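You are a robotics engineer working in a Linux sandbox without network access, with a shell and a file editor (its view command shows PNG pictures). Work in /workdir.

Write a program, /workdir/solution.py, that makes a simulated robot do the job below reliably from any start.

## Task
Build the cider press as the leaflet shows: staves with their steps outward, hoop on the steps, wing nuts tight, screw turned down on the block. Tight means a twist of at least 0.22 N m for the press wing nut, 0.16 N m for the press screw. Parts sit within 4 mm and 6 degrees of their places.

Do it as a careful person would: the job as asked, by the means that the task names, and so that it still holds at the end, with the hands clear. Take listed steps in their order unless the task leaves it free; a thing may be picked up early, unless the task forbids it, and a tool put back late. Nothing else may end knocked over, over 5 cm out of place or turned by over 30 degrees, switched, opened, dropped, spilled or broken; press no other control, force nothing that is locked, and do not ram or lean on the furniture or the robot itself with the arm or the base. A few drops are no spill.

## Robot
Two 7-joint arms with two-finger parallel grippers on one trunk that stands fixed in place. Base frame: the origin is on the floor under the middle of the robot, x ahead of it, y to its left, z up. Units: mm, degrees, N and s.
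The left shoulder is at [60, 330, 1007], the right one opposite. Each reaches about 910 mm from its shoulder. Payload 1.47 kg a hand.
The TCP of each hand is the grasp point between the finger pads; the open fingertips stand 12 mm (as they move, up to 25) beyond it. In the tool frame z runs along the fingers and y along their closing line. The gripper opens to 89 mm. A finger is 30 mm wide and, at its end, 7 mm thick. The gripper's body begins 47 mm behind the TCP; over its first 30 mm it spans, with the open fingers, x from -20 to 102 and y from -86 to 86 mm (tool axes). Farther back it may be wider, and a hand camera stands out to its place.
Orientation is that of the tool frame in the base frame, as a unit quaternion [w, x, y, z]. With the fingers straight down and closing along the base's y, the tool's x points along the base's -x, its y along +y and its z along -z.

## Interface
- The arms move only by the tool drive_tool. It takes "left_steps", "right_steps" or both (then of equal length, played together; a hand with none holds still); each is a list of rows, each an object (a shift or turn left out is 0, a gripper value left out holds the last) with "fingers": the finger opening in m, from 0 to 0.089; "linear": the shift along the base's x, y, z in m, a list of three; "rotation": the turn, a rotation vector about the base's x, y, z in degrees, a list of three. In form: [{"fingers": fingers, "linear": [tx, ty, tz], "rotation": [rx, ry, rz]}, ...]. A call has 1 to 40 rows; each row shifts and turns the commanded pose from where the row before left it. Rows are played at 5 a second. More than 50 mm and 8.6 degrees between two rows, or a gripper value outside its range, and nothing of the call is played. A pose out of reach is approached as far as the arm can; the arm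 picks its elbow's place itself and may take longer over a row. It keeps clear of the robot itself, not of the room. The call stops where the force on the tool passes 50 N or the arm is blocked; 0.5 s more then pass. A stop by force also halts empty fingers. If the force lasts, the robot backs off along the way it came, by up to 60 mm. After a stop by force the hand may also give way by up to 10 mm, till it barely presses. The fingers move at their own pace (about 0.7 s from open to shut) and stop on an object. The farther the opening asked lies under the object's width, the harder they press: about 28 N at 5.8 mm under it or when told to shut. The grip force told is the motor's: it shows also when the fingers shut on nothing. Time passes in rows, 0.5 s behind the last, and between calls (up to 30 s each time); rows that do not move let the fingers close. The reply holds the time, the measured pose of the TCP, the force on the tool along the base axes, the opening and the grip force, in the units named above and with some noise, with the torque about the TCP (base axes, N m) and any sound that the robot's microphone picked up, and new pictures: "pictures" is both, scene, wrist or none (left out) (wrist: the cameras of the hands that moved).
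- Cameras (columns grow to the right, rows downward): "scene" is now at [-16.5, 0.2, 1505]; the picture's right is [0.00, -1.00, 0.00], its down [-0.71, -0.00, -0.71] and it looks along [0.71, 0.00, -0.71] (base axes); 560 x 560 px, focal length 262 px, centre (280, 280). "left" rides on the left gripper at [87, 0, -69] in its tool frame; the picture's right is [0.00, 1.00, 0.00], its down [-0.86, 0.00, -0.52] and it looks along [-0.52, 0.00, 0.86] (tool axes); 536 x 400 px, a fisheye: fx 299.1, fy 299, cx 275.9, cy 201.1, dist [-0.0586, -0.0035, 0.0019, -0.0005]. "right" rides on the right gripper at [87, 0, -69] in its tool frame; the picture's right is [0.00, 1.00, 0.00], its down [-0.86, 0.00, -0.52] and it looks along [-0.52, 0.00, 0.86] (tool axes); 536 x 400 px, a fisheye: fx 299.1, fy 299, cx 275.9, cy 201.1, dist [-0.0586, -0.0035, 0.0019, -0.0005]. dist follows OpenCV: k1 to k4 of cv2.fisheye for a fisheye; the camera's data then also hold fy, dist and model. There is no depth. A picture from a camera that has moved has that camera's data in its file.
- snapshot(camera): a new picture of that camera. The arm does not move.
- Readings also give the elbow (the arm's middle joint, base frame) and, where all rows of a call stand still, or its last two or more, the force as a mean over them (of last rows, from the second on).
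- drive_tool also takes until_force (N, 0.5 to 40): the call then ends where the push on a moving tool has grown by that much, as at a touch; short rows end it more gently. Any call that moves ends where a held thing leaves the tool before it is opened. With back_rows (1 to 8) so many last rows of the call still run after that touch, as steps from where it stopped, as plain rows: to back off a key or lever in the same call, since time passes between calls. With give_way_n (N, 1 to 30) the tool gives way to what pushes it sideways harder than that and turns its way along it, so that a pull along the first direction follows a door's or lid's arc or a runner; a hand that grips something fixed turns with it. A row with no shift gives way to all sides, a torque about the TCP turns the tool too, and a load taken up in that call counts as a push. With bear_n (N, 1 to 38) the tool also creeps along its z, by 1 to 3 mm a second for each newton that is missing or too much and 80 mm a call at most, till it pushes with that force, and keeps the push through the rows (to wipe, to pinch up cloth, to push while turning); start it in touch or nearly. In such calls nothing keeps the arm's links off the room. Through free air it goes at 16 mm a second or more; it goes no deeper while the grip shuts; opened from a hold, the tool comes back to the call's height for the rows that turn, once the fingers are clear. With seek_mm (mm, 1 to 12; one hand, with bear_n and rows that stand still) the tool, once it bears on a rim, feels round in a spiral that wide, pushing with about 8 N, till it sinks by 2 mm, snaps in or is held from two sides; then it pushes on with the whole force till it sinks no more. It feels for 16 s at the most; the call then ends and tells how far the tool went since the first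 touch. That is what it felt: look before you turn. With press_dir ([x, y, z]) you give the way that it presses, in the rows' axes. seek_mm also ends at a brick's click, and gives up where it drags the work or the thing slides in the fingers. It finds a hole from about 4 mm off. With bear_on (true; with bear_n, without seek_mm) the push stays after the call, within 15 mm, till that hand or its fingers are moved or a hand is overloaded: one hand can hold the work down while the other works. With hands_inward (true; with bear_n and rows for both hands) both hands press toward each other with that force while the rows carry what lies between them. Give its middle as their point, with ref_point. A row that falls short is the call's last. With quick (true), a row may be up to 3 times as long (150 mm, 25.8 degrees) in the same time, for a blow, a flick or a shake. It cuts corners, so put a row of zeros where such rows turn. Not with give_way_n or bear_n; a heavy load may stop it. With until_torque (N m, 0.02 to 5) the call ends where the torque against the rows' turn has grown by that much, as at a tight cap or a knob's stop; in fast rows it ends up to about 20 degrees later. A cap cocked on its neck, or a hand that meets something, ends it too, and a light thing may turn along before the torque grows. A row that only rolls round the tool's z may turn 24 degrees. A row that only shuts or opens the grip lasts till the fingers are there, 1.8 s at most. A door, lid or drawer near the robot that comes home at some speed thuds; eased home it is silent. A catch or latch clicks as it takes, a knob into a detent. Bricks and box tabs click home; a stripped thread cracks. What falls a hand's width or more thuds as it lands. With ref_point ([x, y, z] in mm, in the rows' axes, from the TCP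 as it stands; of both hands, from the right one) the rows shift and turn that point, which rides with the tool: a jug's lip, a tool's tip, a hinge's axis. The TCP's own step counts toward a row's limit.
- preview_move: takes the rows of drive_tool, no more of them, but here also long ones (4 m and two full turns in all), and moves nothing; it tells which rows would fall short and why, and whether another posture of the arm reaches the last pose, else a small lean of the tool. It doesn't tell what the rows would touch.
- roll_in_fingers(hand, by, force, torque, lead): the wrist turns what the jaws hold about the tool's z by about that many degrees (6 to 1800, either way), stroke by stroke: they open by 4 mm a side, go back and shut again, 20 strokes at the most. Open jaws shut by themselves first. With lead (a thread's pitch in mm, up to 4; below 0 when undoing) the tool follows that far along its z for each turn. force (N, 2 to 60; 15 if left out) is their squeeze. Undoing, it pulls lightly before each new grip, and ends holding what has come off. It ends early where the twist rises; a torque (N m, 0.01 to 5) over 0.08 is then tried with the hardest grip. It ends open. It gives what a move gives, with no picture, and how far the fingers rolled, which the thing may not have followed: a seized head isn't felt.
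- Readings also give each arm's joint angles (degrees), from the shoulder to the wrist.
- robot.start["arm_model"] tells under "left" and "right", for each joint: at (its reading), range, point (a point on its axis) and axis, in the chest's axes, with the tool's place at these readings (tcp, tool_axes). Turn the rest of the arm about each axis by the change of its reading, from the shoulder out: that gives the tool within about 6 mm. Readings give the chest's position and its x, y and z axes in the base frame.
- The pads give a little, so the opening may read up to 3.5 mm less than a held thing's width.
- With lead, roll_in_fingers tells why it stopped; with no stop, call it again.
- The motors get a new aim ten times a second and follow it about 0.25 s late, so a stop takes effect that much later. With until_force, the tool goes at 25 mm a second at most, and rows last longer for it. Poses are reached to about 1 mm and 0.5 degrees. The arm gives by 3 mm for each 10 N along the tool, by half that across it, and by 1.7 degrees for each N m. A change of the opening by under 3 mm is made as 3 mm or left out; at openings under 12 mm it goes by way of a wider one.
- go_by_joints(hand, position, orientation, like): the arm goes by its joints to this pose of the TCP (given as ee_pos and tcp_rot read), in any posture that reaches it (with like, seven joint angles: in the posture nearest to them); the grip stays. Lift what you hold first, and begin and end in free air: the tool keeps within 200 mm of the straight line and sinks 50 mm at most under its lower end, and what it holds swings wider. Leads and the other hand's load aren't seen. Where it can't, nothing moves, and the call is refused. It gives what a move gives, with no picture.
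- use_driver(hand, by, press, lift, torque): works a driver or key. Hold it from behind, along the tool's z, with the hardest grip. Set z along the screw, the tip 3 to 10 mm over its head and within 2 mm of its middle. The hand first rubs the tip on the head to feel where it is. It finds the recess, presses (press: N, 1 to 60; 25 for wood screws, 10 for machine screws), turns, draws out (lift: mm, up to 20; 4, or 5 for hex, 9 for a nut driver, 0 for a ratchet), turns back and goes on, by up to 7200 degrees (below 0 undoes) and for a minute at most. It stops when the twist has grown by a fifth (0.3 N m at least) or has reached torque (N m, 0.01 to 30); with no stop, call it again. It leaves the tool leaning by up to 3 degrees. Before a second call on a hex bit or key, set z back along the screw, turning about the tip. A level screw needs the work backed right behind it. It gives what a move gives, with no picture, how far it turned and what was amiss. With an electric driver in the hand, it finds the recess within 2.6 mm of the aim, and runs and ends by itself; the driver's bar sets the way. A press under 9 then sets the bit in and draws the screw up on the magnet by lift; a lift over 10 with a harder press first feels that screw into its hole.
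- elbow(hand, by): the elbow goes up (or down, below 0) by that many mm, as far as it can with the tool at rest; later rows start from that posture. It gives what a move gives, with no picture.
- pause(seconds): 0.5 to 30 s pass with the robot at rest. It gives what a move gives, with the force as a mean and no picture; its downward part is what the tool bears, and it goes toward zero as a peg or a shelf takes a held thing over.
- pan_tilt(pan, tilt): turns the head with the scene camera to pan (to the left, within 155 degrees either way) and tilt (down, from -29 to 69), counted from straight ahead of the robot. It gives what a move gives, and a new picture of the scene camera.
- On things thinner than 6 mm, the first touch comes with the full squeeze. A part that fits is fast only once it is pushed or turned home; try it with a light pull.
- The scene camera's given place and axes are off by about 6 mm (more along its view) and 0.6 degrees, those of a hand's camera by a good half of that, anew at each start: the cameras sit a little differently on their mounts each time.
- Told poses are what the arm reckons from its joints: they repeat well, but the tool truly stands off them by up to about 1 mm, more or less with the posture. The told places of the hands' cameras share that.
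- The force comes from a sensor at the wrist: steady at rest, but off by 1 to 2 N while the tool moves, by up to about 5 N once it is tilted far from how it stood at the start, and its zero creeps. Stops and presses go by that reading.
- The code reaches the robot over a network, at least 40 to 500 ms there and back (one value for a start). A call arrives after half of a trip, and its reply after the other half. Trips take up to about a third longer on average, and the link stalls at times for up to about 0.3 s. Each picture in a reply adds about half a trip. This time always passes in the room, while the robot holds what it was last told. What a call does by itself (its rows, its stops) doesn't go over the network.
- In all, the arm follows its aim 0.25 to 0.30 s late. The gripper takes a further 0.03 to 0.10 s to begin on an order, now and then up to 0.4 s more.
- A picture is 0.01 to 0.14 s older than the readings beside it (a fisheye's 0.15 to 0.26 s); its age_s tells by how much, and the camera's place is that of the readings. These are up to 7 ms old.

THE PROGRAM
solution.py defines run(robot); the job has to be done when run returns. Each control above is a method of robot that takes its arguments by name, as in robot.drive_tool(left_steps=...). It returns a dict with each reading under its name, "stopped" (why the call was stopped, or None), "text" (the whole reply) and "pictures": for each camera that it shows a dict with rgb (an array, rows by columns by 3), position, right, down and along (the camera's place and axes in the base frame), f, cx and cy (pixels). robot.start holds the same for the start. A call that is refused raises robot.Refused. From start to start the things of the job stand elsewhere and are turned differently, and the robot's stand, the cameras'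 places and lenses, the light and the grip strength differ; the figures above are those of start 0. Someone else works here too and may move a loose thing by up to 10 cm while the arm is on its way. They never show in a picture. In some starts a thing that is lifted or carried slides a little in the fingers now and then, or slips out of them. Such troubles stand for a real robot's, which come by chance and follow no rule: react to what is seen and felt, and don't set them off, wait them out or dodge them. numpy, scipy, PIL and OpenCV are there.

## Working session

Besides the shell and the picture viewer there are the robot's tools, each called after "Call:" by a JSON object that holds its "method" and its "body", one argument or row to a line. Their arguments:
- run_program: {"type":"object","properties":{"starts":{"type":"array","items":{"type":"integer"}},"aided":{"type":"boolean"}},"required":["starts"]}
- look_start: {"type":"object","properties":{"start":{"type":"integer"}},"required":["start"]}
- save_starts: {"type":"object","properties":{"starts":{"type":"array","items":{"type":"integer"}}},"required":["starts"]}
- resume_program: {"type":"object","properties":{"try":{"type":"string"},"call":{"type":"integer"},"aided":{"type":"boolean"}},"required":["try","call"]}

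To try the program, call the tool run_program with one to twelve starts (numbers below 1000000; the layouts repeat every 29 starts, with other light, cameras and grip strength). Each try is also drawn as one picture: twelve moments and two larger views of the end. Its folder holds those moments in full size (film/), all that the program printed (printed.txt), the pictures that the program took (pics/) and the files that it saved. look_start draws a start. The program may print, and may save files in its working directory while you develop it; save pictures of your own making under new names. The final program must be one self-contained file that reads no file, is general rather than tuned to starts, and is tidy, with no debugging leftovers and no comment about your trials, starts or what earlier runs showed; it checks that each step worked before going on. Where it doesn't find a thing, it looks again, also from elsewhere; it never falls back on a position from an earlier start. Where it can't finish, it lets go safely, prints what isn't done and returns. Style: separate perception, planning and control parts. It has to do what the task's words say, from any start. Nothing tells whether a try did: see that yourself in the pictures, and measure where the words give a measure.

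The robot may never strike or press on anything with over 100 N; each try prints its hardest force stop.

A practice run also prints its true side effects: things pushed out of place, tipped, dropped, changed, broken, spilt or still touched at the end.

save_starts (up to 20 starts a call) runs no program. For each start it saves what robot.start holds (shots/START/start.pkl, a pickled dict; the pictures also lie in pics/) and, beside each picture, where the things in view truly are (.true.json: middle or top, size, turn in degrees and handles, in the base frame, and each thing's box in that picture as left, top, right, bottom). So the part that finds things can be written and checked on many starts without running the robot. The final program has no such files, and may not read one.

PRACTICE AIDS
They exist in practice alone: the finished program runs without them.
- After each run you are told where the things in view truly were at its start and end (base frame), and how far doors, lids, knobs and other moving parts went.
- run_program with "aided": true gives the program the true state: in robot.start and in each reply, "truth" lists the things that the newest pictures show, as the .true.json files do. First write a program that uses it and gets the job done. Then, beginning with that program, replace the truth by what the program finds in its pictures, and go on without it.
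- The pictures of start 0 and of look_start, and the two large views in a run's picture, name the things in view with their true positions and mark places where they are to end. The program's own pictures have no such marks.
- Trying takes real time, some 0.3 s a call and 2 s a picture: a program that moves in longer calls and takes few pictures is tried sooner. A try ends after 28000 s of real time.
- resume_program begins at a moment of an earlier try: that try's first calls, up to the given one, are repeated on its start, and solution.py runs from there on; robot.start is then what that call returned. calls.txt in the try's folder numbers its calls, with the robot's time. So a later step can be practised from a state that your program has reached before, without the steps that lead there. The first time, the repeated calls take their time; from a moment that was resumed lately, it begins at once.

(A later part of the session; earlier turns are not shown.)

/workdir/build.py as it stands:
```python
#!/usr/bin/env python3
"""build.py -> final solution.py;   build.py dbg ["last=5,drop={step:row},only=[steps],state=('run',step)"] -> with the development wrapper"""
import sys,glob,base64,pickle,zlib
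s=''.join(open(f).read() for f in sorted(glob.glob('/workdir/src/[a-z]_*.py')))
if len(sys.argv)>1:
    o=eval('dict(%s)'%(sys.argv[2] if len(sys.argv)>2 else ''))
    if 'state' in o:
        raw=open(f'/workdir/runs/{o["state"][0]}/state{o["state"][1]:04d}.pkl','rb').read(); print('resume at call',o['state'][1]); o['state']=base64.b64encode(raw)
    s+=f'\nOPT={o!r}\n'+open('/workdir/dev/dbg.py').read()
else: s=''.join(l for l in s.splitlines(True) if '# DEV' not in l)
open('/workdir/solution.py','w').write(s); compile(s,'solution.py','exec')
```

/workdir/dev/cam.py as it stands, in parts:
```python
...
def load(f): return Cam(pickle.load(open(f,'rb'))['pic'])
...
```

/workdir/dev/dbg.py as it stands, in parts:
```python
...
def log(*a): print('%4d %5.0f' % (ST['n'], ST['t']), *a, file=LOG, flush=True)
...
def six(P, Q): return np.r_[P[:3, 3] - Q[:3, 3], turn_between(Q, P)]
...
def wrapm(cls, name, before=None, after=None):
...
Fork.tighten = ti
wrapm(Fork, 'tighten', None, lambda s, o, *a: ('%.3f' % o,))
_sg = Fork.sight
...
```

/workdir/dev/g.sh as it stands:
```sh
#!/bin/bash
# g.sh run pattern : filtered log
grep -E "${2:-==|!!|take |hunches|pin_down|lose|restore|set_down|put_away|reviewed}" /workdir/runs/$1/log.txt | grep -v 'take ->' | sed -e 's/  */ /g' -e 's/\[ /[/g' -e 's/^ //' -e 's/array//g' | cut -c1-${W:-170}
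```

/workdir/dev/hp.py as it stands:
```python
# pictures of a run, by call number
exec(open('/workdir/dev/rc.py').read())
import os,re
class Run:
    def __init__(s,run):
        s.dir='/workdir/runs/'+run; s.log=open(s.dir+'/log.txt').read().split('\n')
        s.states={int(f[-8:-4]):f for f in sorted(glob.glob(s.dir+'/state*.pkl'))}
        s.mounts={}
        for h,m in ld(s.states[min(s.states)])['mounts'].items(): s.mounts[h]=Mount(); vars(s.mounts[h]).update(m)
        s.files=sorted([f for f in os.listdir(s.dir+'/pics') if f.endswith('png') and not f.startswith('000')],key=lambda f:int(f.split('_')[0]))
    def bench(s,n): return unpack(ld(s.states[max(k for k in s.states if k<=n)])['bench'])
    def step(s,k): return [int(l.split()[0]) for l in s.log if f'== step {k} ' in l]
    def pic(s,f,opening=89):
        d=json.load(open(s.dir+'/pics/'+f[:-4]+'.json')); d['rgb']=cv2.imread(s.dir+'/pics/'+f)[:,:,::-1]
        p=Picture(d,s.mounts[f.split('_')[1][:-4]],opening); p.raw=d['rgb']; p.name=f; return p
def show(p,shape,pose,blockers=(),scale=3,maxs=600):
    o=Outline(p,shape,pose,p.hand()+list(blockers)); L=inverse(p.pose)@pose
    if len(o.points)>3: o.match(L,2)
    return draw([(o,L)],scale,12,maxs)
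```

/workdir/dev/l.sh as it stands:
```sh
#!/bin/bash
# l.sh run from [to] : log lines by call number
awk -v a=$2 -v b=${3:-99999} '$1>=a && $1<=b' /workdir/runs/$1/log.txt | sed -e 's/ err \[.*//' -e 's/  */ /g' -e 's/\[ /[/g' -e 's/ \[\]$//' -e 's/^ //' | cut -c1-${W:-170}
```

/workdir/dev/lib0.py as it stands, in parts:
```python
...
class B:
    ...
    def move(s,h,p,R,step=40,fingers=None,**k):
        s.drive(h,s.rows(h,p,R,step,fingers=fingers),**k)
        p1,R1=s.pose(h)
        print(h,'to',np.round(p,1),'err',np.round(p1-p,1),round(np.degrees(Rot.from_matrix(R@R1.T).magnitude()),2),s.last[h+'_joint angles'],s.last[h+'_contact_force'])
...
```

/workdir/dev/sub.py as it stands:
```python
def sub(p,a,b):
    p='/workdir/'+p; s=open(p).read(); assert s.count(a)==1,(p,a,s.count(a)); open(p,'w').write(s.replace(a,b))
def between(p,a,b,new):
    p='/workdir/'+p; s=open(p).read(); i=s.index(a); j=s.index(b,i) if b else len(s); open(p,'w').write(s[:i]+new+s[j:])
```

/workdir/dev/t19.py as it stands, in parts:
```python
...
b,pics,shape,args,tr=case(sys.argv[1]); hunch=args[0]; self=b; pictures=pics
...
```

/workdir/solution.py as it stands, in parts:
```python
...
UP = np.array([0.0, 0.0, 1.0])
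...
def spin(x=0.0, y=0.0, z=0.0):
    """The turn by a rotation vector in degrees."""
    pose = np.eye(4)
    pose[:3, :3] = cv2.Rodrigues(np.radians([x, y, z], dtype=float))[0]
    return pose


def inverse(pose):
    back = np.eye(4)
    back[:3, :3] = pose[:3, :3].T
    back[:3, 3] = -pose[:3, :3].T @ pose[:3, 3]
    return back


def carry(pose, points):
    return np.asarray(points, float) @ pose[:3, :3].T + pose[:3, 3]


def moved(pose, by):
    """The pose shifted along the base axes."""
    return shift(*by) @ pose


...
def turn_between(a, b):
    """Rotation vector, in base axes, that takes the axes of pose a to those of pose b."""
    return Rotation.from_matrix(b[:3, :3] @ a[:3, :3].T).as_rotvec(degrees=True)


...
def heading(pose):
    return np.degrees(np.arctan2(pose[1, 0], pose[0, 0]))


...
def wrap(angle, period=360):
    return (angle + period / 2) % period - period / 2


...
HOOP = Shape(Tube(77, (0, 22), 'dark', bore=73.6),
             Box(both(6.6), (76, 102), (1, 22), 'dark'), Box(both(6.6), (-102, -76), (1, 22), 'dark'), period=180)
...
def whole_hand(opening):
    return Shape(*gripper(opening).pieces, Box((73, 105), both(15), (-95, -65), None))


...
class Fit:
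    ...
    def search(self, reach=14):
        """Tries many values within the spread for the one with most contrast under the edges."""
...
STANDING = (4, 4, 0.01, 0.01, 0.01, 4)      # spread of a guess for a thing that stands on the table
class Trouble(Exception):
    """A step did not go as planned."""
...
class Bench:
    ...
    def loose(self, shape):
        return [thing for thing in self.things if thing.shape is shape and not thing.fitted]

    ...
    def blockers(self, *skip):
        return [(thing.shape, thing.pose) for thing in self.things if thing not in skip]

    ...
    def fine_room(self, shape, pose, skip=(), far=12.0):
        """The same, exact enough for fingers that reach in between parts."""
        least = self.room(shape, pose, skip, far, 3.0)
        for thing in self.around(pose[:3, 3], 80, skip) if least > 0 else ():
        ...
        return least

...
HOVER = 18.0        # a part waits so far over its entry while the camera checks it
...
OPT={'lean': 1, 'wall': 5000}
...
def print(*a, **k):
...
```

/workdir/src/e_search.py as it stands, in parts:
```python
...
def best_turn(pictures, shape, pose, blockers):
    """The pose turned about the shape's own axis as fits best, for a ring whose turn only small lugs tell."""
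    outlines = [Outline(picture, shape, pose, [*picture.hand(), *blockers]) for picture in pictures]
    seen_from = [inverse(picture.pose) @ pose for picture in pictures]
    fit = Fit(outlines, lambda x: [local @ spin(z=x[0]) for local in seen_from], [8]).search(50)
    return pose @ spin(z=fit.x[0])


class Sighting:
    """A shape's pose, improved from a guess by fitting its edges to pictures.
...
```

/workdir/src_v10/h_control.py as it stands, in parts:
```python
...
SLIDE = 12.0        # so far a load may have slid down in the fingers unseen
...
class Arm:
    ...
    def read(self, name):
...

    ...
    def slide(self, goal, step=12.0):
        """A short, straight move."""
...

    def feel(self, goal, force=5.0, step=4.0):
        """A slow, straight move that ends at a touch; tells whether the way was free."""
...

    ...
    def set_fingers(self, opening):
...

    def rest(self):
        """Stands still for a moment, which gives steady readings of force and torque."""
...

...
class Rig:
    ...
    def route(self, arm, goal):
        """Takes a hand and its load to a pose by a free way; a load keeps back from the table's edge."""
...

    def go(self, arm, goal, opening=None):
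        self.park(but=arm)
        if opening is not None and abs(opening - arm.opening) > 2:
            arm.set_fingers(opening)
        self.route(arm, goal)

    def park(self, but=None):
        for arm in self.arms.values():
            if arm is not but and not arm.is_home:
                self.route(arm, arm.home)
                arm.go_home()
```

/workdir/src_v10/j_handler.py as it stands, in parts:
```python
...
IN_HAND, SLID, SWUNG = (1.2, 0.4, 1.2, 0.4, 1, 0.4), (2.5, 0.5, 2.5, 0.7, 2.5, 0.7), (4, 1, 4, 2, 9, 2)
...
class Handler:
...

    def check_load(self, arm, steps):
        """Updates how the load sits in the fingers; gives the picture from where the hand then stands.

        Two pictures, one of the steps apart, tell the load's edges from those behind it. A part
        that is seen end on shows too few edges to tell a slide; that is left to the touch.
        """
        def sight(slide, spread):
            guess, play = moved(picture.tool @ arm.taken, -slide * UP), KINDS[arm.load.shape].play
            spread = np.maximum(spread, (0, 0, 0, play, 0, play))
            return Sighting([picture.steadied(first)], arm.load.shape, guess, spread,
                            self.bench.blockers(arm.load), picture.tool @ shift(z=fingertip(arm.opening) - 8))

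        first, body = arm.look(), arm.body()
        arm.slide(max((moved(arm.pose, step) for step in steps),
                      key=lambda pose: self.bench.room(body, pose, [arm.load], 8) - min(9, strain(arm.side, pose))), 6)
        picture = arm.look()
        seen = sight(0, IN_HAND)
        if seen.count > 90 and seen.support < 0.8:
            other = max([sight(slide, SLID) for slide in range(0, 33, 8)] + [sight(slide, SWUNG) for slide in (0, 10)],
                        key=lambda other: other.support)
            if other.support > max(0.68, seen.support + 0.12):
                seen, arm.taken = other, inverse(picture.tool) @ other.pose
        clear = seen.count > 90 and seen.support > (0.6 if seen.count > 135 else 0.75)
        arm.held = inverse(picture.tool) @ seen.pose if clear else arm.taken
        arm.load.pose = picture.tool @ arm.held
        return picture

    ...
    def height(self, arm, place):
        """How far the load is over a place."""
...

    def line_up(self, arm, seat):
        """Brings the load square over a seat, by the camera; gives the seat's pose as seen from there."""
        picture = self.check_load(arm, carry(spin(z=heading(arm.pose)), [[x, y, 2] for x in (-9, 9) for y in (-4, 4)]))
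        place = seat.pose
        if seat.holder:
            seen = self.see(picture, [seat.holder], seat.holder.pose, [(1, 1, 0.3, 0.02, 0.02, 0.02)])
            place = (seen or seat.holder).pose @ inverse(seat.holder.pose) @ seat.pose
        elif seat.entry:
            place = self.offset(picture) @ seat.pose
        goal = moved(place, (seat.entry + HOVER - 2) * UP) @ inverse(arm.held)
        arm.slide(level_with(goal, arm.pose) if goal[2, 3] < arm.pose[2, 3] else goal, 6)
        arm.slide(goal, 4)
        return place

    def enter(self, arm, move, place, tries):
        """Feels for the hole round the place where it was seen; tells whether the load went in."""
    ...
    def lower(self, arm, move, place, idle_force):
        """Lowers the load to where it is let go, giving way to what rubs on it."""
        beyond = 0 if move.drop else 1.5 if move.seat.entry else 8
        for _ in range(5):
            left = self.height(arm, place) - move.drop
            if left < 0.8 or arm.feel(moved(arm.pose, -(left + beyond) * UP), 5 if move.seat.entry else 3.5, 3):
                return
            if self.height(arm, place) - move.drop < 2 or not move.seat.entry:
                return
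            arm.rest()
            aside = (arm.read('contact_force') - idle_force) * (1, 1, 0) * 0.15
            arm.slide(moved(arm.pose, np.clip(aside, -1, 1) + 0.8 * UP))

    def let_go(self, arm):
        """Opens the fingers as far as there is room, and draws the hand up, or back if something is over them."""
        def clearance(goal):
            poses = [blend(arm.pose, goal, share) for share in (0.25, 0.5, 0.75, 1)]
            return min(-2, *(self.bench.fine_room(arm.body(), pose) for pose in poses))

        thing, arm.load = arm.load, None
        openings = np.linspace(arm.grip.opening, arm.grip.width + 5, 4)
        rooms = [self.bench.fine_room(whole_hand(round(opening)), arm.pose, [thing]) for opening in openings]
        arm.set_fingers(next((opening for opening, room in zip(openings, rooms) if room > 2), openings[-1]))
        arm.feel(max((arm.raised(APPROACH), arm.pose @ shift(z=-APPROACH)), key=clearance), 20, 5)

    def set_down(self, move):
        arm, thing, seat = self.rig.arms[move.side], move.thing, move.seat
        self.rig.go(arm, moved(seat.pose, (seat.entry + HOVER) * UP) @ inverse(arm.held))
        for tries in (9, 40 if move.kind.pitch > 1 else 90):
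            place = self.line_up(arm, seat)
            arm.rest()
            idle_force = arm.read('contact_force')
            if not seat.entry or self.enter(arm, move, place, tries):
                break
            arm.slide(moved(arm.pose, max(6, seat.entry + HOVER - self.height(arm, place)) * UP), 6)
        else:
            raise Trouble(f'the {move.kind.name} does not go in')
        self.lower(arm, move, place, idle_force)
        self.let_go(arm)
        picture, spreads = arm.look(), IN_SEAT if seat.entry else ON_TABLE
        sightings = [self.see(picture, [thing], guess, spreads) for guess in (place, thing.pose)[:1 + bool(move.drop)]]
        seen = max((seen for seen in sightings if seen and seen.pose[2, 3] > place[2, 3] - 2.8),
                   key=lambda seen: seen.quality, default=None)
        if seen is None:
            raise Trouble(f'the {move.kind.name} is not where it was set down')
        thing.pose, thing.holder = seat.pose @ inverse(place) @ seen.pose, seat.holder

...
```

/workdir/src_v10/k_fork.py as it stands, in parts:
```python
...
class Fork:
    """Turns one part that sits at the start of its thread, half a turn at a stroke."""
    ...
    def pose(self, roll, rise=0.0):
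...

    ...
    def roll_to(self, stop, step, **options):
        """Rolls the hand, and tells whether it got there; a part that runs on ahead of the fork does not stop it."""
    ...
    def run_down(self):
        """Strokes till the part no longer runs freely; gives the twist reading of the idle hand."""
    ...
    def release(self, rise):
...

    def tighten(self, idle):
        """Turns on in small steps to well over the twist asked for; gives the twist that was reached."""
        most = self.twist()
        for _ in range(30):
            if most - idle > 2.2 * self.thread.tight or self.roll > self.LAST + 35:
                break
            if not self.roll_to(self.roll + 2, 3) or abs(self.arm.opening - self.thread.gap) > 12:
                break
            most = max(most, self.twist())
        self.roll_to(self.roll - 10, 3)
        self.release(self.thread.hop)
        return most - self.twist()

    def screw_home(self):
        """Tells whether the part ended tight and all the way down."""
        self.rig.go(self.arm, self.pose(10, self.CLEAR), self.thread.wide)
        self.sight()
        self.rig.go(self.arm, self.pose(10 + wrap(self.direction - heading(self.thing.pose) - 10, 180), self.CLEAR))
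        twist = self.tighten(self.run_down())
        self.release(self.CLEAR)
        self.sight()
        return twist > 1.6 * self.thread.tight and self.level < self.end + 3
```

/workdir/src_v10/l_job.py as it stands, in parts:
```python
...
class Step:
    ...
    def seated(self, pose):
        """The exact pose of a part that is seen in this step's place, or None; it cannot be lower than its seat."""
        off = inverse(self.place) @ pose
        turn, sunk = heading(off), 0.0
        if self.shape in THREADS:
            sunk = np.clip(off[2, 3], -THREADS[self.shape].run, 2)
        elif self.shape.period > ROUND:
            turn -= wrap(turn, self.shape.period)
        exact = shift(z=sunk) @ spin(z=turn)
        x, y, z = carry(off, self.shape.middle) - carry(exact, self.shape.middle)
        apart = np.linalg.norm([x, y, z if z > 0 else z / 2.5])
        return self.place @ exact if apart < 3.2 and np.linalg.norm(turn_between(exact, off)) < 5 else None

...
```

```bash
cd /workdir && cat > /tmp/e2.py <<'EOF'
exec(open('/workdir/dev/sub.py').read())
sub('src/e_search.py',"for local in seen_from], [8]).search(50)","for local in seen_from], [15]).search(50)")
sub('src/l_job.py',"np.linalg.norm(turn_between(exact, off)) < 5 else","np.linalg.norm(turn_between(exact, off)) < 5.7 else")
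J='src/j_handler.py'
sub(J,'''    def check_load(self, arm, steps):''','''    def check_load(self, arm, steps, missed=False):''')
sub(J,'''        that is seen end on shows too few edges to tell a slide; that is left to the touch.
        """
''','''        that is seen end on shows too few edges to go by, unless it has already missed its hole.
        """
        def clear(seen):
            return seen.support > (0.6 if seen.count > 135 else 0.75 if seen.count > 90 else 0.85 if missed else 1)

''')
between(J,'''            other = max([sight(slide, SLID)''','''        arm.load.pose = picture.tool @ arm.held''','''            others = [sight(slide, SLID) for slide in range(0, 33, 8)] + [sight(slide, SWUNG) for slide in (0, 10)]
            other = max((other for other in others if other.count > 90 and clear(other)),
                        key=lambda other: other.support, default=seen)
            if other.support > max(0.68, seen.support + 0.12):
                seen, arm.taken = other, inverse(picture.tool) @ other.pose
        arm.held = inverse(picture.tool) @ seen.pose if clear(seen) else arm.taken
''')
sub(J,'''    def line_up(self, arm, seat):''','''    def line_up(self, arm, seat, missed):''')
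sub(J,'''        picture = self.check_load(arm, carry(spin(z=heading(arm.pose)), [[x, y, 2] for x in (-9, 9) for y in (-4, 4)]))
        place = seat.pose
''','''        steps = carry(spin(z=heading(arm.pose)), [[x, y, 2] for x in (-9, 9) for y in (-4, 4)])
        picture, place = self.check_load(arm, steps, missed), seat.pose
''')
between(J,'''        """Lowers the load to where it is let go''','''    def let_go(''','''        """Lowers the load, giving way to what rubs on it; tells whether it came about as far as where it is let go."""
        beyond = 0 if move.drop else 1.5 if move.seat.entry else 8
        for _ in range(5):
            left = self.height(arm, place) - move.drop
            if left < 0.8 or arm.feel(moved(arm.pose, -(left + beyond) * UP), 5 if move.seat.entry else 3.5, 3):
                return True
            if self.height(arm, place) - move.drop < 2 or not move.seat.entry:
                return True
            arm.rest()
            aside = (arm.read('contact_force') - idle_force) * (1, 1, 0) * 0.15
            arm.slide(moved(arm.pose, np.clip(aside, -1, 1) + 0.8 * UP))
        return self.height(arm, place) - move.drop < 2 * SLIDE

''')
between(J,'''        for tries in (9, 40 if''','''        self.let_go(arm)
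        picture, spreads''','''        for missed, tries in ((False, 9), (True, 40 if move.kind.pitch > 1 else 90)):
            place = self.line_up(arm, seat, missed)
            arm.rest()
            idle_force = arm.read('contact_force')
            if (not seat.entry or self.enter(arm, move, place, tries)) and self.lower(arm, move, place, idle_force):
                break
            if not arm.feel(moved(arm.pose, max(6, seat.entry + HOVER - self.height(arm, place)) * UP), 25, 5):
                raise Trouble(f'the {move.kind.name} is stuck')
        else:
            raise Trouble(f'the {move.kind.name} does not go in')
''')
between('src/h_control.py','''    def go(self, arm''','''    def park(''','''    def go(self, arm, goal, opening=None):
        """The same with the other arm parked; the fingers take their opening first, if there is room for that."""
        self.park(but=arm)
        if opening is None or abs(opening - arm.opening) < 2:
            self.route(arm, goal)
        elif self.bench.fine_room(whole_hand(round(opening)), arm.pose) > 4:
            arm.set_fingers(opening)
            self.route(arm, goal)
        else:
            self.route(arm, goal)
            arm.set_fingers(opening)

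''')
sub('src/k_fork.py','''        twist = self.tighten(self.run_down())
        self.release(self.CLEAR)
''','''        twist = self.tighten(self.run_down())
        self.roll_to(10, 23)
        self.release(self.CLEAR)
''')
EOF
python3 /tmp/e2.py && ./build.py && awk 'length>120' solution.py | wc -l; grep -n "line_up\|check_load\|'lower'" dev/*.py | cut -c1-140; cat > dev/t43.py <<'EOF'
exec(open('/workdir/dev/hp.py').read())
for run in sys.argv[1:]:
    r=Run(run); b=r.bench(42); h=b.loose(HOOP)[0]; pics=[r.pic(f) for f in r.files[:12]]; bl=b.blockers(h); t0=time.time()
    print(run,wrap(np.array([heading(Sighting(pics,HOOP,h.pose@spin(z=t),STANDING,bl).pose) for t in (-9,-5,0,7)]),180),'%.0fs'%(time.time()-t0),flush=True)
EOF
(python3 dev/t43.py 032_start36 032_start30 032_start34 > /tmp/o1 &  python3 dev/t43.py 031_start32 031_start40 032_start41 >/tmp/o2; wait); cat /tmp/o1 /tmp/o2
```

```text
0
dev/dbg.py:66:wrapm(Handler, 'check_load', None, lambda s, o, arm, *a: ('held', (inverse(arm.grip.pose) - arm.held)[:3, 3], *truth_of(arm)))
dev/dbg.py:68:wrapm(Handler, 'lower', None, lambda s, o, arm, m, seat, *a: ('h%.1f' % s.height(arm, seat),))
dev/t15.py:7:        if 'check_load ->' in l and 'est-true' in l:
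dev/t20.py:13:        elif 'check_load' in l and '!!' not in l: cur['held'].append((re.search(r'held (\[.*?\])',l)[1],(last or '').split()[0
dev/t37.py:12:        if 'check_load ->' in l:
032_start36 [-3.25 -3.25 -3.2   4.64] 3s
032_start30 [-2.37 -2.36 -2.36 -2.37] 3s
032_start34 [19.76 19.77 19.77 19.77] 3s
031_start32 [-0.53 -0.53 -0.53 -0.53] 3s
031_start40 [-0.16 -0.16 -0.17 -0.16] 3s
032_start41 [5.73 5.72 5.72 5.71] 3s
```

```bash
cd /workdir && cat > /tmp/e3.py <<'EOF'
exec(open('/workdir/dev/sub.py').read())
sub('dev/dbg.py',"wrapm(Fork, 'tighten', None","""_tw = Fork.twist
def tw(s):
    out = _tw(s)
    if OPT.get('forklog'): log('   twist %.2f roll %.0f' % (out, s.roll), 'err', six(s.arm.pose, s.pose(s.roll)), 'F', s.arm.read('contact_force'), 'q', s.arm.read('joint angles').round())
    return out
Fork.twist = tw
wrapm(Fork, 'tighten', None""")
EOF
python3 /tmp/e3.py; ./build.py dbg "lean=1,wall=1500,only=[14,16,18],forklog=1"
```

```text
(no output)
```

Call:
{"method": "run_program", "body": {
  "starts": [41,47]
}}

```text
start 41: the program ran to its end; ended at 661 s after 367 calls; force stops 0; side effects: none; picture: runs/033_start41/film.png
truly, at the start (base frame, mm): oak stave middle [567.0, 270.0, 806.0], turned -92.0 degrees; oak stave middle [613.0, 268.0, 806.0], turned -92.0 degrees; oak stave middle [658.0, 266.0, 806.0], turned -92.0 degrees; oak stave middle [564.0, 218.0, 806.0], turned -92.0 degrees; oak stave middle [610.0, 216.0, 806.0], turned -92.0 degrees; oak stave middle [656.0, 214.0, 806.0], turned -92.0 degrees; oak stave middle [570.0, -201.0, 806.0], turned -88.0 degrees; oak stave middle [616.0, -199.0, 806.0], turned -88.0 degrees; oak stave middle [662.0, -197.0, 806.0], turned -88.0 degrees; oak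 stave middle [572.0, -253.0, 806.0], turned -88.0 degrees; oak stave middle [618.0, -251.0, 806.0], turned -88.0 degrees; oak stave middle [664.0, -249.0, 806.0], turned -88.0 degrees; basket hoop middle [832.0, 290.0, 751.0], turned -84.0 degrees; pressing block middle [810.0, -230.0, 805.0], turned -106.0 degrees; crossbeam middle [566.0, 15.0, 753.0], turned -78.0 degrees; brass collar middle [558.0, 399.0, 744.0], turned -78.0 degrees
truly, at the end (base frame, mm): oak stave middle [567.0, 270.0, 806.0], turned -92.0 degrees; oak stave middle [613.0, 268.0, 806.0], turned -92.0 degrees; oak stave middle [658.0, 266.0, 806.0], turned -92.0 degrees; oak stave middle [564.0, 218.0, 806.0], turned -92.0 degrees; oak stave middle [610.0, 216.0, 806.0], turned -92.0 degrees; oak stave middle [656.0, 214.0, 806.0], turned -92.0 degrees; oak stave middle [570.0, -201.0, 806.0], turned -88.0 degrees; oak stave middle [616.0, -199.0, 806.0], turned -88.0 degrees; oak stave middle [662.0, -197.0, 806.0], turned -88.0 degrees; oak stave middle [572.0, -253.0, 806.0], turned -88.0 degrees; oak stave middle [618.0, -251.0, 806.0], turned -88.0 degrees; oak stave middle [664.0, -249.0, 806.0], turned -88.0 degrees; basket hoop middle [832.0, 290.0, 751.0], turned -84.0 degrees; pressing block middle [810.0, -230.0, 805.0], turned -106.0 degrees; crossbeam middle [745.0, 10.0, 943.0], turned -90.0 degrees; brass collar middle [558.0, 399.0, 744.0], turned -78.0 degrees
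the press is built
[]

start 47: the program ran to its end; ended at 523 s after 283 calls; force stops 0; side effects: none; picture: runs/033_start47/film.png
truly, at the start (base frame, mm): oak stave middle [557.0, 300.0, 806.0], turned -96.0 degrees; oak stave middle [603.0, 295.0, 806.0], turned -96.0 degrees; oak stave middle [648.0, 291.0, 806.0], turned -96.0 degrees; oak stave middle [552.0, 248.0, 806.0], turned -96.0 degrees; oak stave middle [597.0, 244.0, 806.0], turned -96.0 degrees; oak stave middle [643.0, 239.0, 806.0], turned -96.0 degrees; oak stave middle [545.0, -190.0, 806.0], turned -96.0 degrees; oak stave middle [591.0, -195.0, 806.0], turned -96.0 degrees; oak stave middle [636.0, -200.0, 806.0], turned -96.0 degrees; oak stave middle [540.0, -242.0, 806.0], turned -96.0 degrees; oak stave middle [585.0, -247.0, 806.0], turned -96.0 degrees; oak stave middle [631.0, -252.0, 806.0], turned -96.0 degrees; basket hoop middle [784.0, 285.0, 751.0], turned -87.0 degrees; pressing block middle [776.0, -220.0, 805.0], turned -91.0 degrees; crossbeam middle [528.0, 5.0, 753.0], turned -89.0 degrees; brass collar middle [627.0, 422.0, 744.0], turned -95.0 degrees
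truly, at the end (base frame, mm): oak stave middle [557.0, 300.0, 806.0], turned -96.0 degrees; oak stave middle [603.0, 295.0, 806.0], turned -96.0 degrees; oak stave middle [648.0, 291.0, 806.0], turned -96.0 degrees; oak stave middle [552.0, 248.0, 806.0], turned -96.0 degrees; oak stave middle [597.0, 244.0, 806.0], turned -96.0 degrees; oak stave middle [643.0, 239.0, 806.0], turned -96.0 degrees; oak stave middle [545.0, -190.0, 806.0], turned -96.0 degrees; oak stave middle [591.0, -195.0, 806.0], turned -96.0 degrees; oak stave middle [636.0, -200.0, 806.0], turned -96.0 degrees; oak stave middle [540.0, -242.0, 806.0], turned -96.0 degrees; oak stave middle [585.0, -247.0, 806.0], turned -96.0 degrees; oak stave middle [631.0, -252.0, 806.0], turned -96.0 degrees; basket hoop middle [784.0, 285.0, 751.0], turned -87.0 degrees; pressing block middle [776.0, -220.0, 805.0], turned -91.0 degrees; crossbeam middle [745.0, 10.0, 943.0], turned -90.0 degrees; brass collar middle [627.0, 422.0, 744.0], turned -95.0 degrees
the press is built
[]
```

```bash
cd /workdir && W=190 dev/g.sh 033_start41 'twist|idle|tighten|sight|== step' | awk '!/twist/ || (++n%2==0)' | head -60; python3 - <<'EOF'
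import pickle,glob
s=pickle.load(open(sorted(glob.glob('/workdir/shots/*/start.pkl'))[0],'rb'))
print([j['range'] for j in s['arm_model']['right']['joints']] if 'joints' in s['arm_model']['right'] else s['arm_model']['right'])
EOF
```

```text
42 77 == step 14 BEAM real 80
69 168 == step 14 BEAM real 159
96 224 == step 16 COLLAR real 210
140 295 == step 18 NUT real 268
164 337 == step 18 NUT real 306
168 341 sight level 973.2 > 972.5 (end 964.4) heading 14
179 357 twist 0.00 roll -80 err [0.5 1. 0.9 -0.3 0.1 -0.1] F [1.6 0.2 0.4] q [-9. 48. 51. 60. -40. 72. -63.]
191 382 twist 0.01 roll -80 err [0.5 -0.6 -0.1 -0.2 -0.2 -0.1] F [0.8 0.3 0.1] q [-10. 47. 52. 61. -40. 70. -64.]
203 407 twist -0.00 roll -80 err [0.4 0.1 -0.4 -0.1 0.1 -0. ] F [0.6 0.5 -0.1] q [-10. 48. 53. 61. -41. 71. -63.]
215 433 twist 0.02 roll -80 err [-0.1 1. -0.8 0.1 -0.1 0. ] F [1.1 0.8 0.3] q [-11. 48. 54. 62. -42. 70. -62.]
227 459 twist 0.05 roll -80 err [-0.2 -0.3 -0.4 -0.4 -0.1 -0.1] F [2.5 -0.3 0.7] q [-11. 48. 54. 62. -42. 71. -62.]
239 484 twist 0.03 roll -80 err [-0. 0.4 0.3 -0.2 -0. -0. ] F [2.5 0.2 0.6] q [-11. 48. 54. 62. -42. 71. -62.]
247 502 twist 0.01 roll 36 err [-0.4 -0. -0.1 -0.3 -0.2 -0.1] F [-0.2 0.2 -0.5] q [-3. 42. 35. 64. -26. 65. 48.]
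251 507 twist -0.00 roll 53 err [-1.4 1.2 -2.4 -0.3 0.4 -0.1] F [0.1 0.1 -0.5] q [-0. 41. 31. 63. -23. 65. 64.]
251 507 idle 0.02 roll 53
254 510 twist 0.00 roll 55 err [-1.6 1.5 -2.5 -0.1 0.8 0. ] F [-0.6 1. -0.4] q [-0. 41. 31. 63. -23. 66. 65.]
258 515 twist 0.04 roll 59 err [-1.3 1.6 -2.3 -0.3 0.4 -0. ] F [0.2 0.9 -0.7] q [0. 41. 30. 63. -22. 65. 69.]
264 522 twist 0.07 roll 62 err [-2.7 2.2 -1.1 -0.3 0.6 -0. ] F [-0.2 0. -0.6] q [1. 41. 29. 63. -22. 65. 72.]
268 529 twist -0.00 roll 66 err [-4.6 3.5 -1.9 -0.7 1.2 -0.1] F [0. 0.3 -0.4] q [2. 41. 28. 62. -21. 66. 76.]
272 533 twist 0.10 roll 70 err [-5.3 4.9 -1.5 -0.4 1.2 -0. ] F [-3.4 1.5 -1.8] q [2. 40. 27. 63. -20. 66. 79.]
276 538 twist 0.00 roll 73 err [-7.5 5.9 -1.4 -0.3 1.5 0.1] F [-0.4 1.3 0.2] q [2. 40. 27. 63. -19. 66. 83.]
280 542 twist 0.01 roll 77 err [-7.9 6.5 -1.6 -0.4 1.2 -0. ] F [-0.4 3.6 0.1] q [3. 40. 26. 64. -19. 66. 86.]
284 546 twist 0.05 roll 81 err [-7.9 7.4 -1.5 -0.5 1.2 -0. ] F [-1.9 3.1 -0.2] q [3. 40. 25. 64. -18. 66. 90.]
288 550 twist 0.29 roll 85 err [-7.9 7.8 -1.4 0. 1.4 0.1] F [-1.4 3.3 1. ] q [4. 40. 25. 64. -18. 65. 93.]
292 554 twist 0.28 roll 89 err [-7.5 8.8 -1.2 0. 1.5 0.1] F [0.2 5.1 0.7] q [4. 40. 24. 63. -17. 66. 97.]
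296 558 twist 0.22 roll 93 err [-7.5 9.8 -1.2 -0. 1.4 0.1] F [4.6 7.6 -0.6] q [5. 40. 23. 63. -16. 65. 101.]
300 562 twist 0.28 roll 96 err [-6.9 10.7 -0.8 0.2 1.3 0.2] F [3.9 8.2 -0.2] q [5. 40. 22. 63. -16. 65. 104.]
304 565 twist 0.33 roll 100 err [-6.4 11.4 -0.8 0.4 1.3 0.2] F [5.6 8.8 0. ] q [5. 40. 22. 63. -15. 65. 108.]
308 569 twist 0.24 roll 104 err [-6. 12.5 -0.5 0.5 1. 0.2] F [10.6 11.5 -0.4] q [6. 39. 21. 63. -15. 65. 112.]
312 573 twist 0.27 roll 108 err [-5.6 13.4 -0.2 0.7 0.8 0.3] F [12.2 12.7 -0.4] q [6. 39. 20. 63. -14. 64. 116.]
318 580 twist -0.01 roll 101 err [-6.4 11.9 -0.4 0.1 1.5 0.2] F [-0.1 0.3 -0.5] q [6. 40. 21. 62. -15. 66. 108.]
318 580 tighten -> 0.449
322 585 sight level 963.3 > 964.4 (end 964.4) heading -17
{'at': [56.72, -16.87, -17.87, 98.17, -5.13, 97.9, -141.16], 'range': [[-175.0, 175.0], [-116.0, 118.0], [-175.0, 175.0], [-3.0, 181.0], [-175.0, 175.0], [-95.0, 178.0], [-175.0, 175.0]], 'point': [[60.0, -330.0, 0.0], [60.0, -330.0, 0.0], [13.3, -401.1, 280.4], [53.0, -370.0, 294.9], [313.3, -169.2, 418.4], [313.3, -169.2, 418.4], [372.5, -121.5, 321.4]], 'axis': [[0.0, 0.0, 1.0], [-0.836, 0.5487, 0.0], [-0.1593, -0.2427, 0.9569], [-0.6345, 0.7678, 0.0891], [0.7713, 0.6215, 0.1375], [-0.6275, 0.7786, 0.0005], [-0.0002, 0.0004, -1.0]], 'slides': [False, False, False, False, False, False, False], 'tcp': [372.4, -121.4, 171.7], 'tool_axes': [[-1.0, -0.0003, 0.0002], [-0.0003, 1.0, 0.0004], [-0.0002, 0.0004, -1.0]]}
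```

```bash
cd /workdir && cat > /tmp/e4.py <<'EOF'
exec(open('/workdir/dev/sub.py').read())
sub('src/k_fork.py','''    def tighten(self, idle):''','''    def keep_centred(self):
        """Brings the hand back, which drifts off the thread's axis in many short moves."""
        drift = (self.arm.pose - self.pose(self.roll))[:3, 3] * (1, 1, 0)
        if np.linalg.norm(drift) > 2.5:
            self.arm.slide(moved(self.arm.pose, -0.7 * drift))

    def tighten(self, idle):''')
sub('src/k_fork.py','''                break
            if not self.roll_to(self.roll + 2, 3)''','''                break
            self.keep_centred()
            if not self.roll_to(self.roll + 2, 3)''')
EOF
python3 /tmp/e4.py; ./build.py dbg "lean=1,wall=1500,only=[13,14,15,16,17,18,19],forklog=1"
```

```text
(no output)
```

Call:
{"method": "run_program", "body": {
  "starts": [41,34]
}}

```text
start 41: the program ran to its end; ended at 1235 s after 657 calls; force stops 0; side effects: none; picture: runs/034_start41/film.png
truly, at the start (base frame, mm): oak stave middle [567.0, 270.0, 806.0], turned -92.0 degrees; oak stave middle [613.0, 268.0, 806.0], turned -92.0 degrees; oak stave middle [658.0, 266.0, 806.0], turned -92.0 degrees; oak stave middle [564.0, 218.0, 806.0], turned -92.0 degrees; oak stave middle [610.0, 216.0, 806.0], turned -92.0 degrees; oak stave middle [656.0, 214.0, 806.0], turned -92.0 degrees; oak stave middle [570.0, -201.0, 806.0], turned -88.0 degrees; oak stave middle [616.0, -199.0, 806.0], turned -88.0 degrees; oak stave middle [662.0, -197.0, 806.0], turned -88.0 degrees; oak stave middle [572.0, -253.0, 806.0], turned -88.0 degrees; oak stave middle [618.0, -251.0, 806.0], turned -88.0 degrees; oak stave middle [664.0, -249.0, 806.0], turned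 -88.0 degrees; basket hoop middle [832.0, 290.0, 751.0], turned -84.0 degrees; pressing block middle [810.0, -230.0, 805.0], turned -106.0 degrees; crossbeam middle [566.0, 15.0, 753.0], turned -78.0 degrees; brass collar middle [558.0, 399.0, 744.0], turned -78.0 degrees
truly, at the end (base frame, mm): oak stave middle [567.0, 270.0, 806.0], turned -92.0 degrees; oak stave middle [613.0, 268.0, 806.0], turned -92.0 degrees; oak stave middle [658.0, 266.0, 806.0], turned -92.0 degrees; oak stave middle [564.0, 218.0, 806.0], turned -92.0 degrees; oak stave middle [610.0, 216.0, 806.0], turned -92.0 degrees; oak stave middle [656.0, 214.0, 806.0], turned -92.0 degrees; oak stave middle [570.0, -201.0, 806.0], turned -88.0 degrees; oak stave middle [616.0, -199.0, 806.0], turned -88.0 degrees; oak stave middle [662.0, -197.0, 806.0], turned -88.0 degrees; oak stave middle [572.0, -253.0, 806.0], turned -88.0 degrees; oak stave middle [618.0, -251.0, 806.0], turned -88.0 degrees; oak stave middle [664.0, -249.0, 806.0], turned -88.0 degrees; basket hoop middle [832.0, 290.0, 751.0], turned -84.0 degrees; pressing block middle [745.0, 11.0, 845.0], turned -94.0 degrees; crossbeam middle [745.0, 10.0, 943.0], turned -90.0 degrees; brass collar middle [745.0, 131.0, 960.0], turned -127.0 degrees
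the press is built
[]

start 34: the program ran to its end; ended at 1711 s after 864 calls; force stops 0; side effects: none; picture: runs/034_start34/film.png
truly, at the start (base frame, mm): oak stave middle [546.0, 286.0, 806.0], turned -82.0 degrees; oak stave middle [592.0, 293.0, 806.0], turned -82.0 degrees; oak stave middle [637.0, 300.0, 806.0], turned -82.0 degrees; oak stave middle [554.0, 235.0, 806.0], turned -82.0 degrees; oak stave middle [599.0, 242.0, 806.0], turned -82.0 degrees; oak stave middle [645.0, 248.0, 806.0], turned -82.0 degrees; oak stave middle [572.0, -191.0, 806.0], turned -112.0 degrees; oak stave middle [615.0, -209.0, 806.0], turned -112.0 degrees; oak stave middle [658.0, -226.0, 806.0], turned -112.0 degrees; oak stave middle [553.0, -239.0, 806.0], turned -112.0 degrees; oak stave middle [595.0, -257.0, 806.0], turned -112.0 degrees; oak stave middle [638.0, -274.0, 806.0], turned -112.0 degrees; basket hoop middle [854.0, 333.0, 751.0], turned -70.0 degrees; pressing block middle [775.0, -221.0, 805.0], turned -86.0 degrees; crossbeam middle [562.0, 21.0, 753.0], turned -93.0 degrees; brass collar middle [681.0, 438.0, 744.0], turned -108.0 degrees
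truly, at the end (base frame, mm): oak stave middle [546.0, 286.0, 806.0], turned -82.0 degrees; oak stave middle [592.0, 293.0, 806.0], turned -82.0 degrees; oak stave middle [637.0, 300.0, 806.0], turned -82.0 degrees; oak stave middle [554.0, 235.0, 806.0], turned -82.0 degrees; oak stave middle [599.0, 242.0, 806.0], turned -82.0 degrees; oak stave middle [645.0, 248.0, 806.0], turned -82.0 degrees; oak stave middle [572.0, -191.0, 806.0], turned -112.0 degrees; oak stave middle [615.0, -209.0, 806.0], turned -112.0 degrees; oak stave middle [658.0, -226.0, 806.0], turned -112.0 degrees; oak stave middle [553.0, -239.0, 806.0], turned -112.0 degrees; oak stave middle [595.0, -257.0, 806.0], turned -112.0 degrees; oak stave middle [638.0, -274.0, 806.0], turned -112.0 degrees; basket hoop middle [854.0, 333.0, 751.0], turned -70.0 degrees; pressing block middle [745.0, 9.0, 845.0], turned -28.0 degrees; crossbeam middle [745.0, 9.0, 943.0], turned -90.0 degrees; brass collar middle [745.0, 132.0, 960.0], turned -138.0 degrees
the press is built
['17:left arm was held up on its wa', '18:right arm fell short', '18:right arm was held up on its w']
```

```bash
cd /workdir; for r in 41 34; do W=150 dev/g.sh 034_start$r 'idle|tighten|sight|== step|!!' | tr '\n' ';' | sed -e 's/real [0-9]*//g'; echo; echo; done; n=$(grep -m1 'held up' runs/034_start34/log.txt | awk '{print $1}'); W=210 dev/l.sh 034_start34 $((n-12)) $((n+1)) | grep -v see
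```

```text
42 78 == step 13 BLOCK ;67 155 == step 14 BEAM ;97 228 == step 14 BEAM ;124 286 == step 15 COLLAR ;150 344 == step 16 COLLAR ;182 400 == step 17 NUT ;209 442 == step 17 NUT ;213 446 sight level 972.6 > 972.6 (end 964.3) heading 165;296 613 idle 0.03 roll 44;334 659 tighten -> 0.549;338 664 sight level 963.4 > 964.3 (end 964.3) heading 132;338 664 == step 18 NUT ;365 708 == step 18 NUT ;369 712 sight level 972.8 > 972.6 (end 964.3) heading 14;452 877 idle -0.01 roll 57;463 891 tighten -> 0.550;467 895 sight level 963.4 > 964.3 (end 964.3) heading 165;467 895 == step 19 SCREW ;492 941 == step 19 SCREW ;496 945 sight level 924.2 > 924.2 (end 910.8) heading 31;591 1137 idle -0.08 roll 13;609 1157 tighten -> 0.391;613 1161 sight level 909.1 > 910.8 (end 910.8) heading 31;

42 81 == step 13 BLOCK ;67 168 == step 14 BEAM ;96 249 == step 14 BEAM ;130 316 == step 15 COLLAR ;156 374 == step 16 COLLAR ;186 432 == step 17 NUT ;213 480 == step 17 NUT ;217 484 sight level 972.3 > 972.3 (end 963.8) heading 165;300 660 idle 0.00 roll 49;314 680 !! tighten Trouble('the left arm was held up on its way');314 680 !! screw_home Trouble('the left arm was held up on its way');314 680 !! TROUBLE Trouble('the left arm was held up on its way');356 744 == step 17 NUT ;363 766 sight level 963.1 > 963.8 (end 963.8) heading 136;370 778 idle -0.01 roll 58;381 791 tighten -> 0.658;385 796 sight level 963.7 > 963.8 (end 963.8) heading 134;385 796 == step 18 NUT ;412 845 == step 18 NUT ;435 882 == step 18 NUT ;439 886 sight level 972.4 > 971.8 (end 963.8) heading 15;525 1065 idle 0.04 roll 90;527 1067 !! tighten Trouble('the right arm fell short');527 1067 !! screw_home Trouble('the right arm fell short');527 1067 !! TROUBLE Trouble('the right arm fell short');569 1137 == step 18 NUT ;576 1161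 sight level 962.4 > 963.8 (end 963.8) heading 170;583 1172 idle 0.02 roll 59;601 1199 !! tighten Trouble('the right arm was held up on its way');601 1199 !! screw_home Trouble('the right arm was held up on its way');601 1199 !! TROUBLE Trouble('the right arm was held up on its way');639 1262 == step 18 NUT ;646 1282 sight level 963.7 > 963.8 (end 963.8) heading -16;653 1293 idle 0.02 roll 64;673 1323 tighten -> 0.430;677 1328 sight level 963.7 > 963.8 (end 963.8) heading 161;677 1328 == step 19 SCREW ;702 1394 == step 19 SCREW ;706 1398 sight level 924.3 > 924.3 (end 910.3) heading 16;801 1606 idle 0.03 roll 35;817 1628 tighten -> 0.917;821 1632 sight level 909.1 > 910.4 (end 910.3) heading 16;

302 663 > l [737.9 135.4 996.4] F [-0.1, 0.1, -0.4] M [0.04, 0.0, 0.04] w 21.5
303 664 > l [737.9 135.4 996.4] F [-0.5, 0.2, -0.4] M [0.06, 0.02, 0.05] w 21.5
303 664 twist 0.05 roll 51
304 665 > l [737.4 135.8 996.3] F [-0.5, 0.3, 0.0] M [-0.03, -0.08, -0.03] w 21.5
305 666 > l [737.9 135.4 996.7] F [0.6, 0.2, -0.4] M [0.02, -0.05, 0.03] w 21.2
305 666 twist 0.03 roll 53
306 668 > l [737.7 135.1 997. ] F [-0.2, 0.5, 0.6] M [-0.02, -0.02, -0.03] w 25.5
307 669 > l [737.5 135.6 997.3] F [-1.2, 0.5, 0.9] M [-0.1, 0.02, 0.31] w 22.3 ['stopped in r: the held thing left the tool; the commanded p']
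307 669 twist 0.31 roll 55
308 672 > l [738. 135.6 997.6] F [-0.6, 0.3, 0.1] M [-0.05, -0.06, 0.06] w 22.3 ['stopped in r: the held thing left the tool; the commanded p']
309 673 > l [737.8 135.6 998. ] F [0.9, 0.2, -0.1] M [-0.04, -0.05, 0.05] w 22.0 ['stopped in r: the held thing left the tool; the commanded p']
310 674 > l [737.8 135.6 997.9] F [1.0, 0.4, 0.1] M [-0.03, -0.07, 0.05] w 22.0
311 675 > l [737.8 135.6 997.9] F [1.1, 0.5, 0.2] M [-0.02, -0.07, 0.05] w 22.0
311 675 twist 0.04 roll 57
312 677 > l [737.5 136.4 998. ] F [-0.3, 0.7, 0.6] M [0.0, -0.03, 0.2] w 22.9
313 678 > l [737.6 136.1 998.3] F [-1.1, 0.9, 1.3] M [-0.09, 0.1, 0.43] w 22.3 ['stopped in r: the held thing left the tool; the commanded p']
313 678 twist 0.43 roll 58
314 680 > l [738.4 134.9 997.9] F [0.1, 0.6, -0.6] M [-0.06, -0.04, -0.02] w 21.5 ['stopped in r: the held thing left the tool; the commanded p']
314 680 !! tighten Trouble('the left arm was held up on its way')
314 680 !! screw_home Trouble('the left arm was held up on its way')
314 680 !! TROUBLE Trouble('the left arm was held up on its way')
314 680 == review real 456
315 683 > l [728.7 130.7 1042.9] F [-0.2, 0.0, -0.3] M [0.01, -0.05, -0.01] w 20.9
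```

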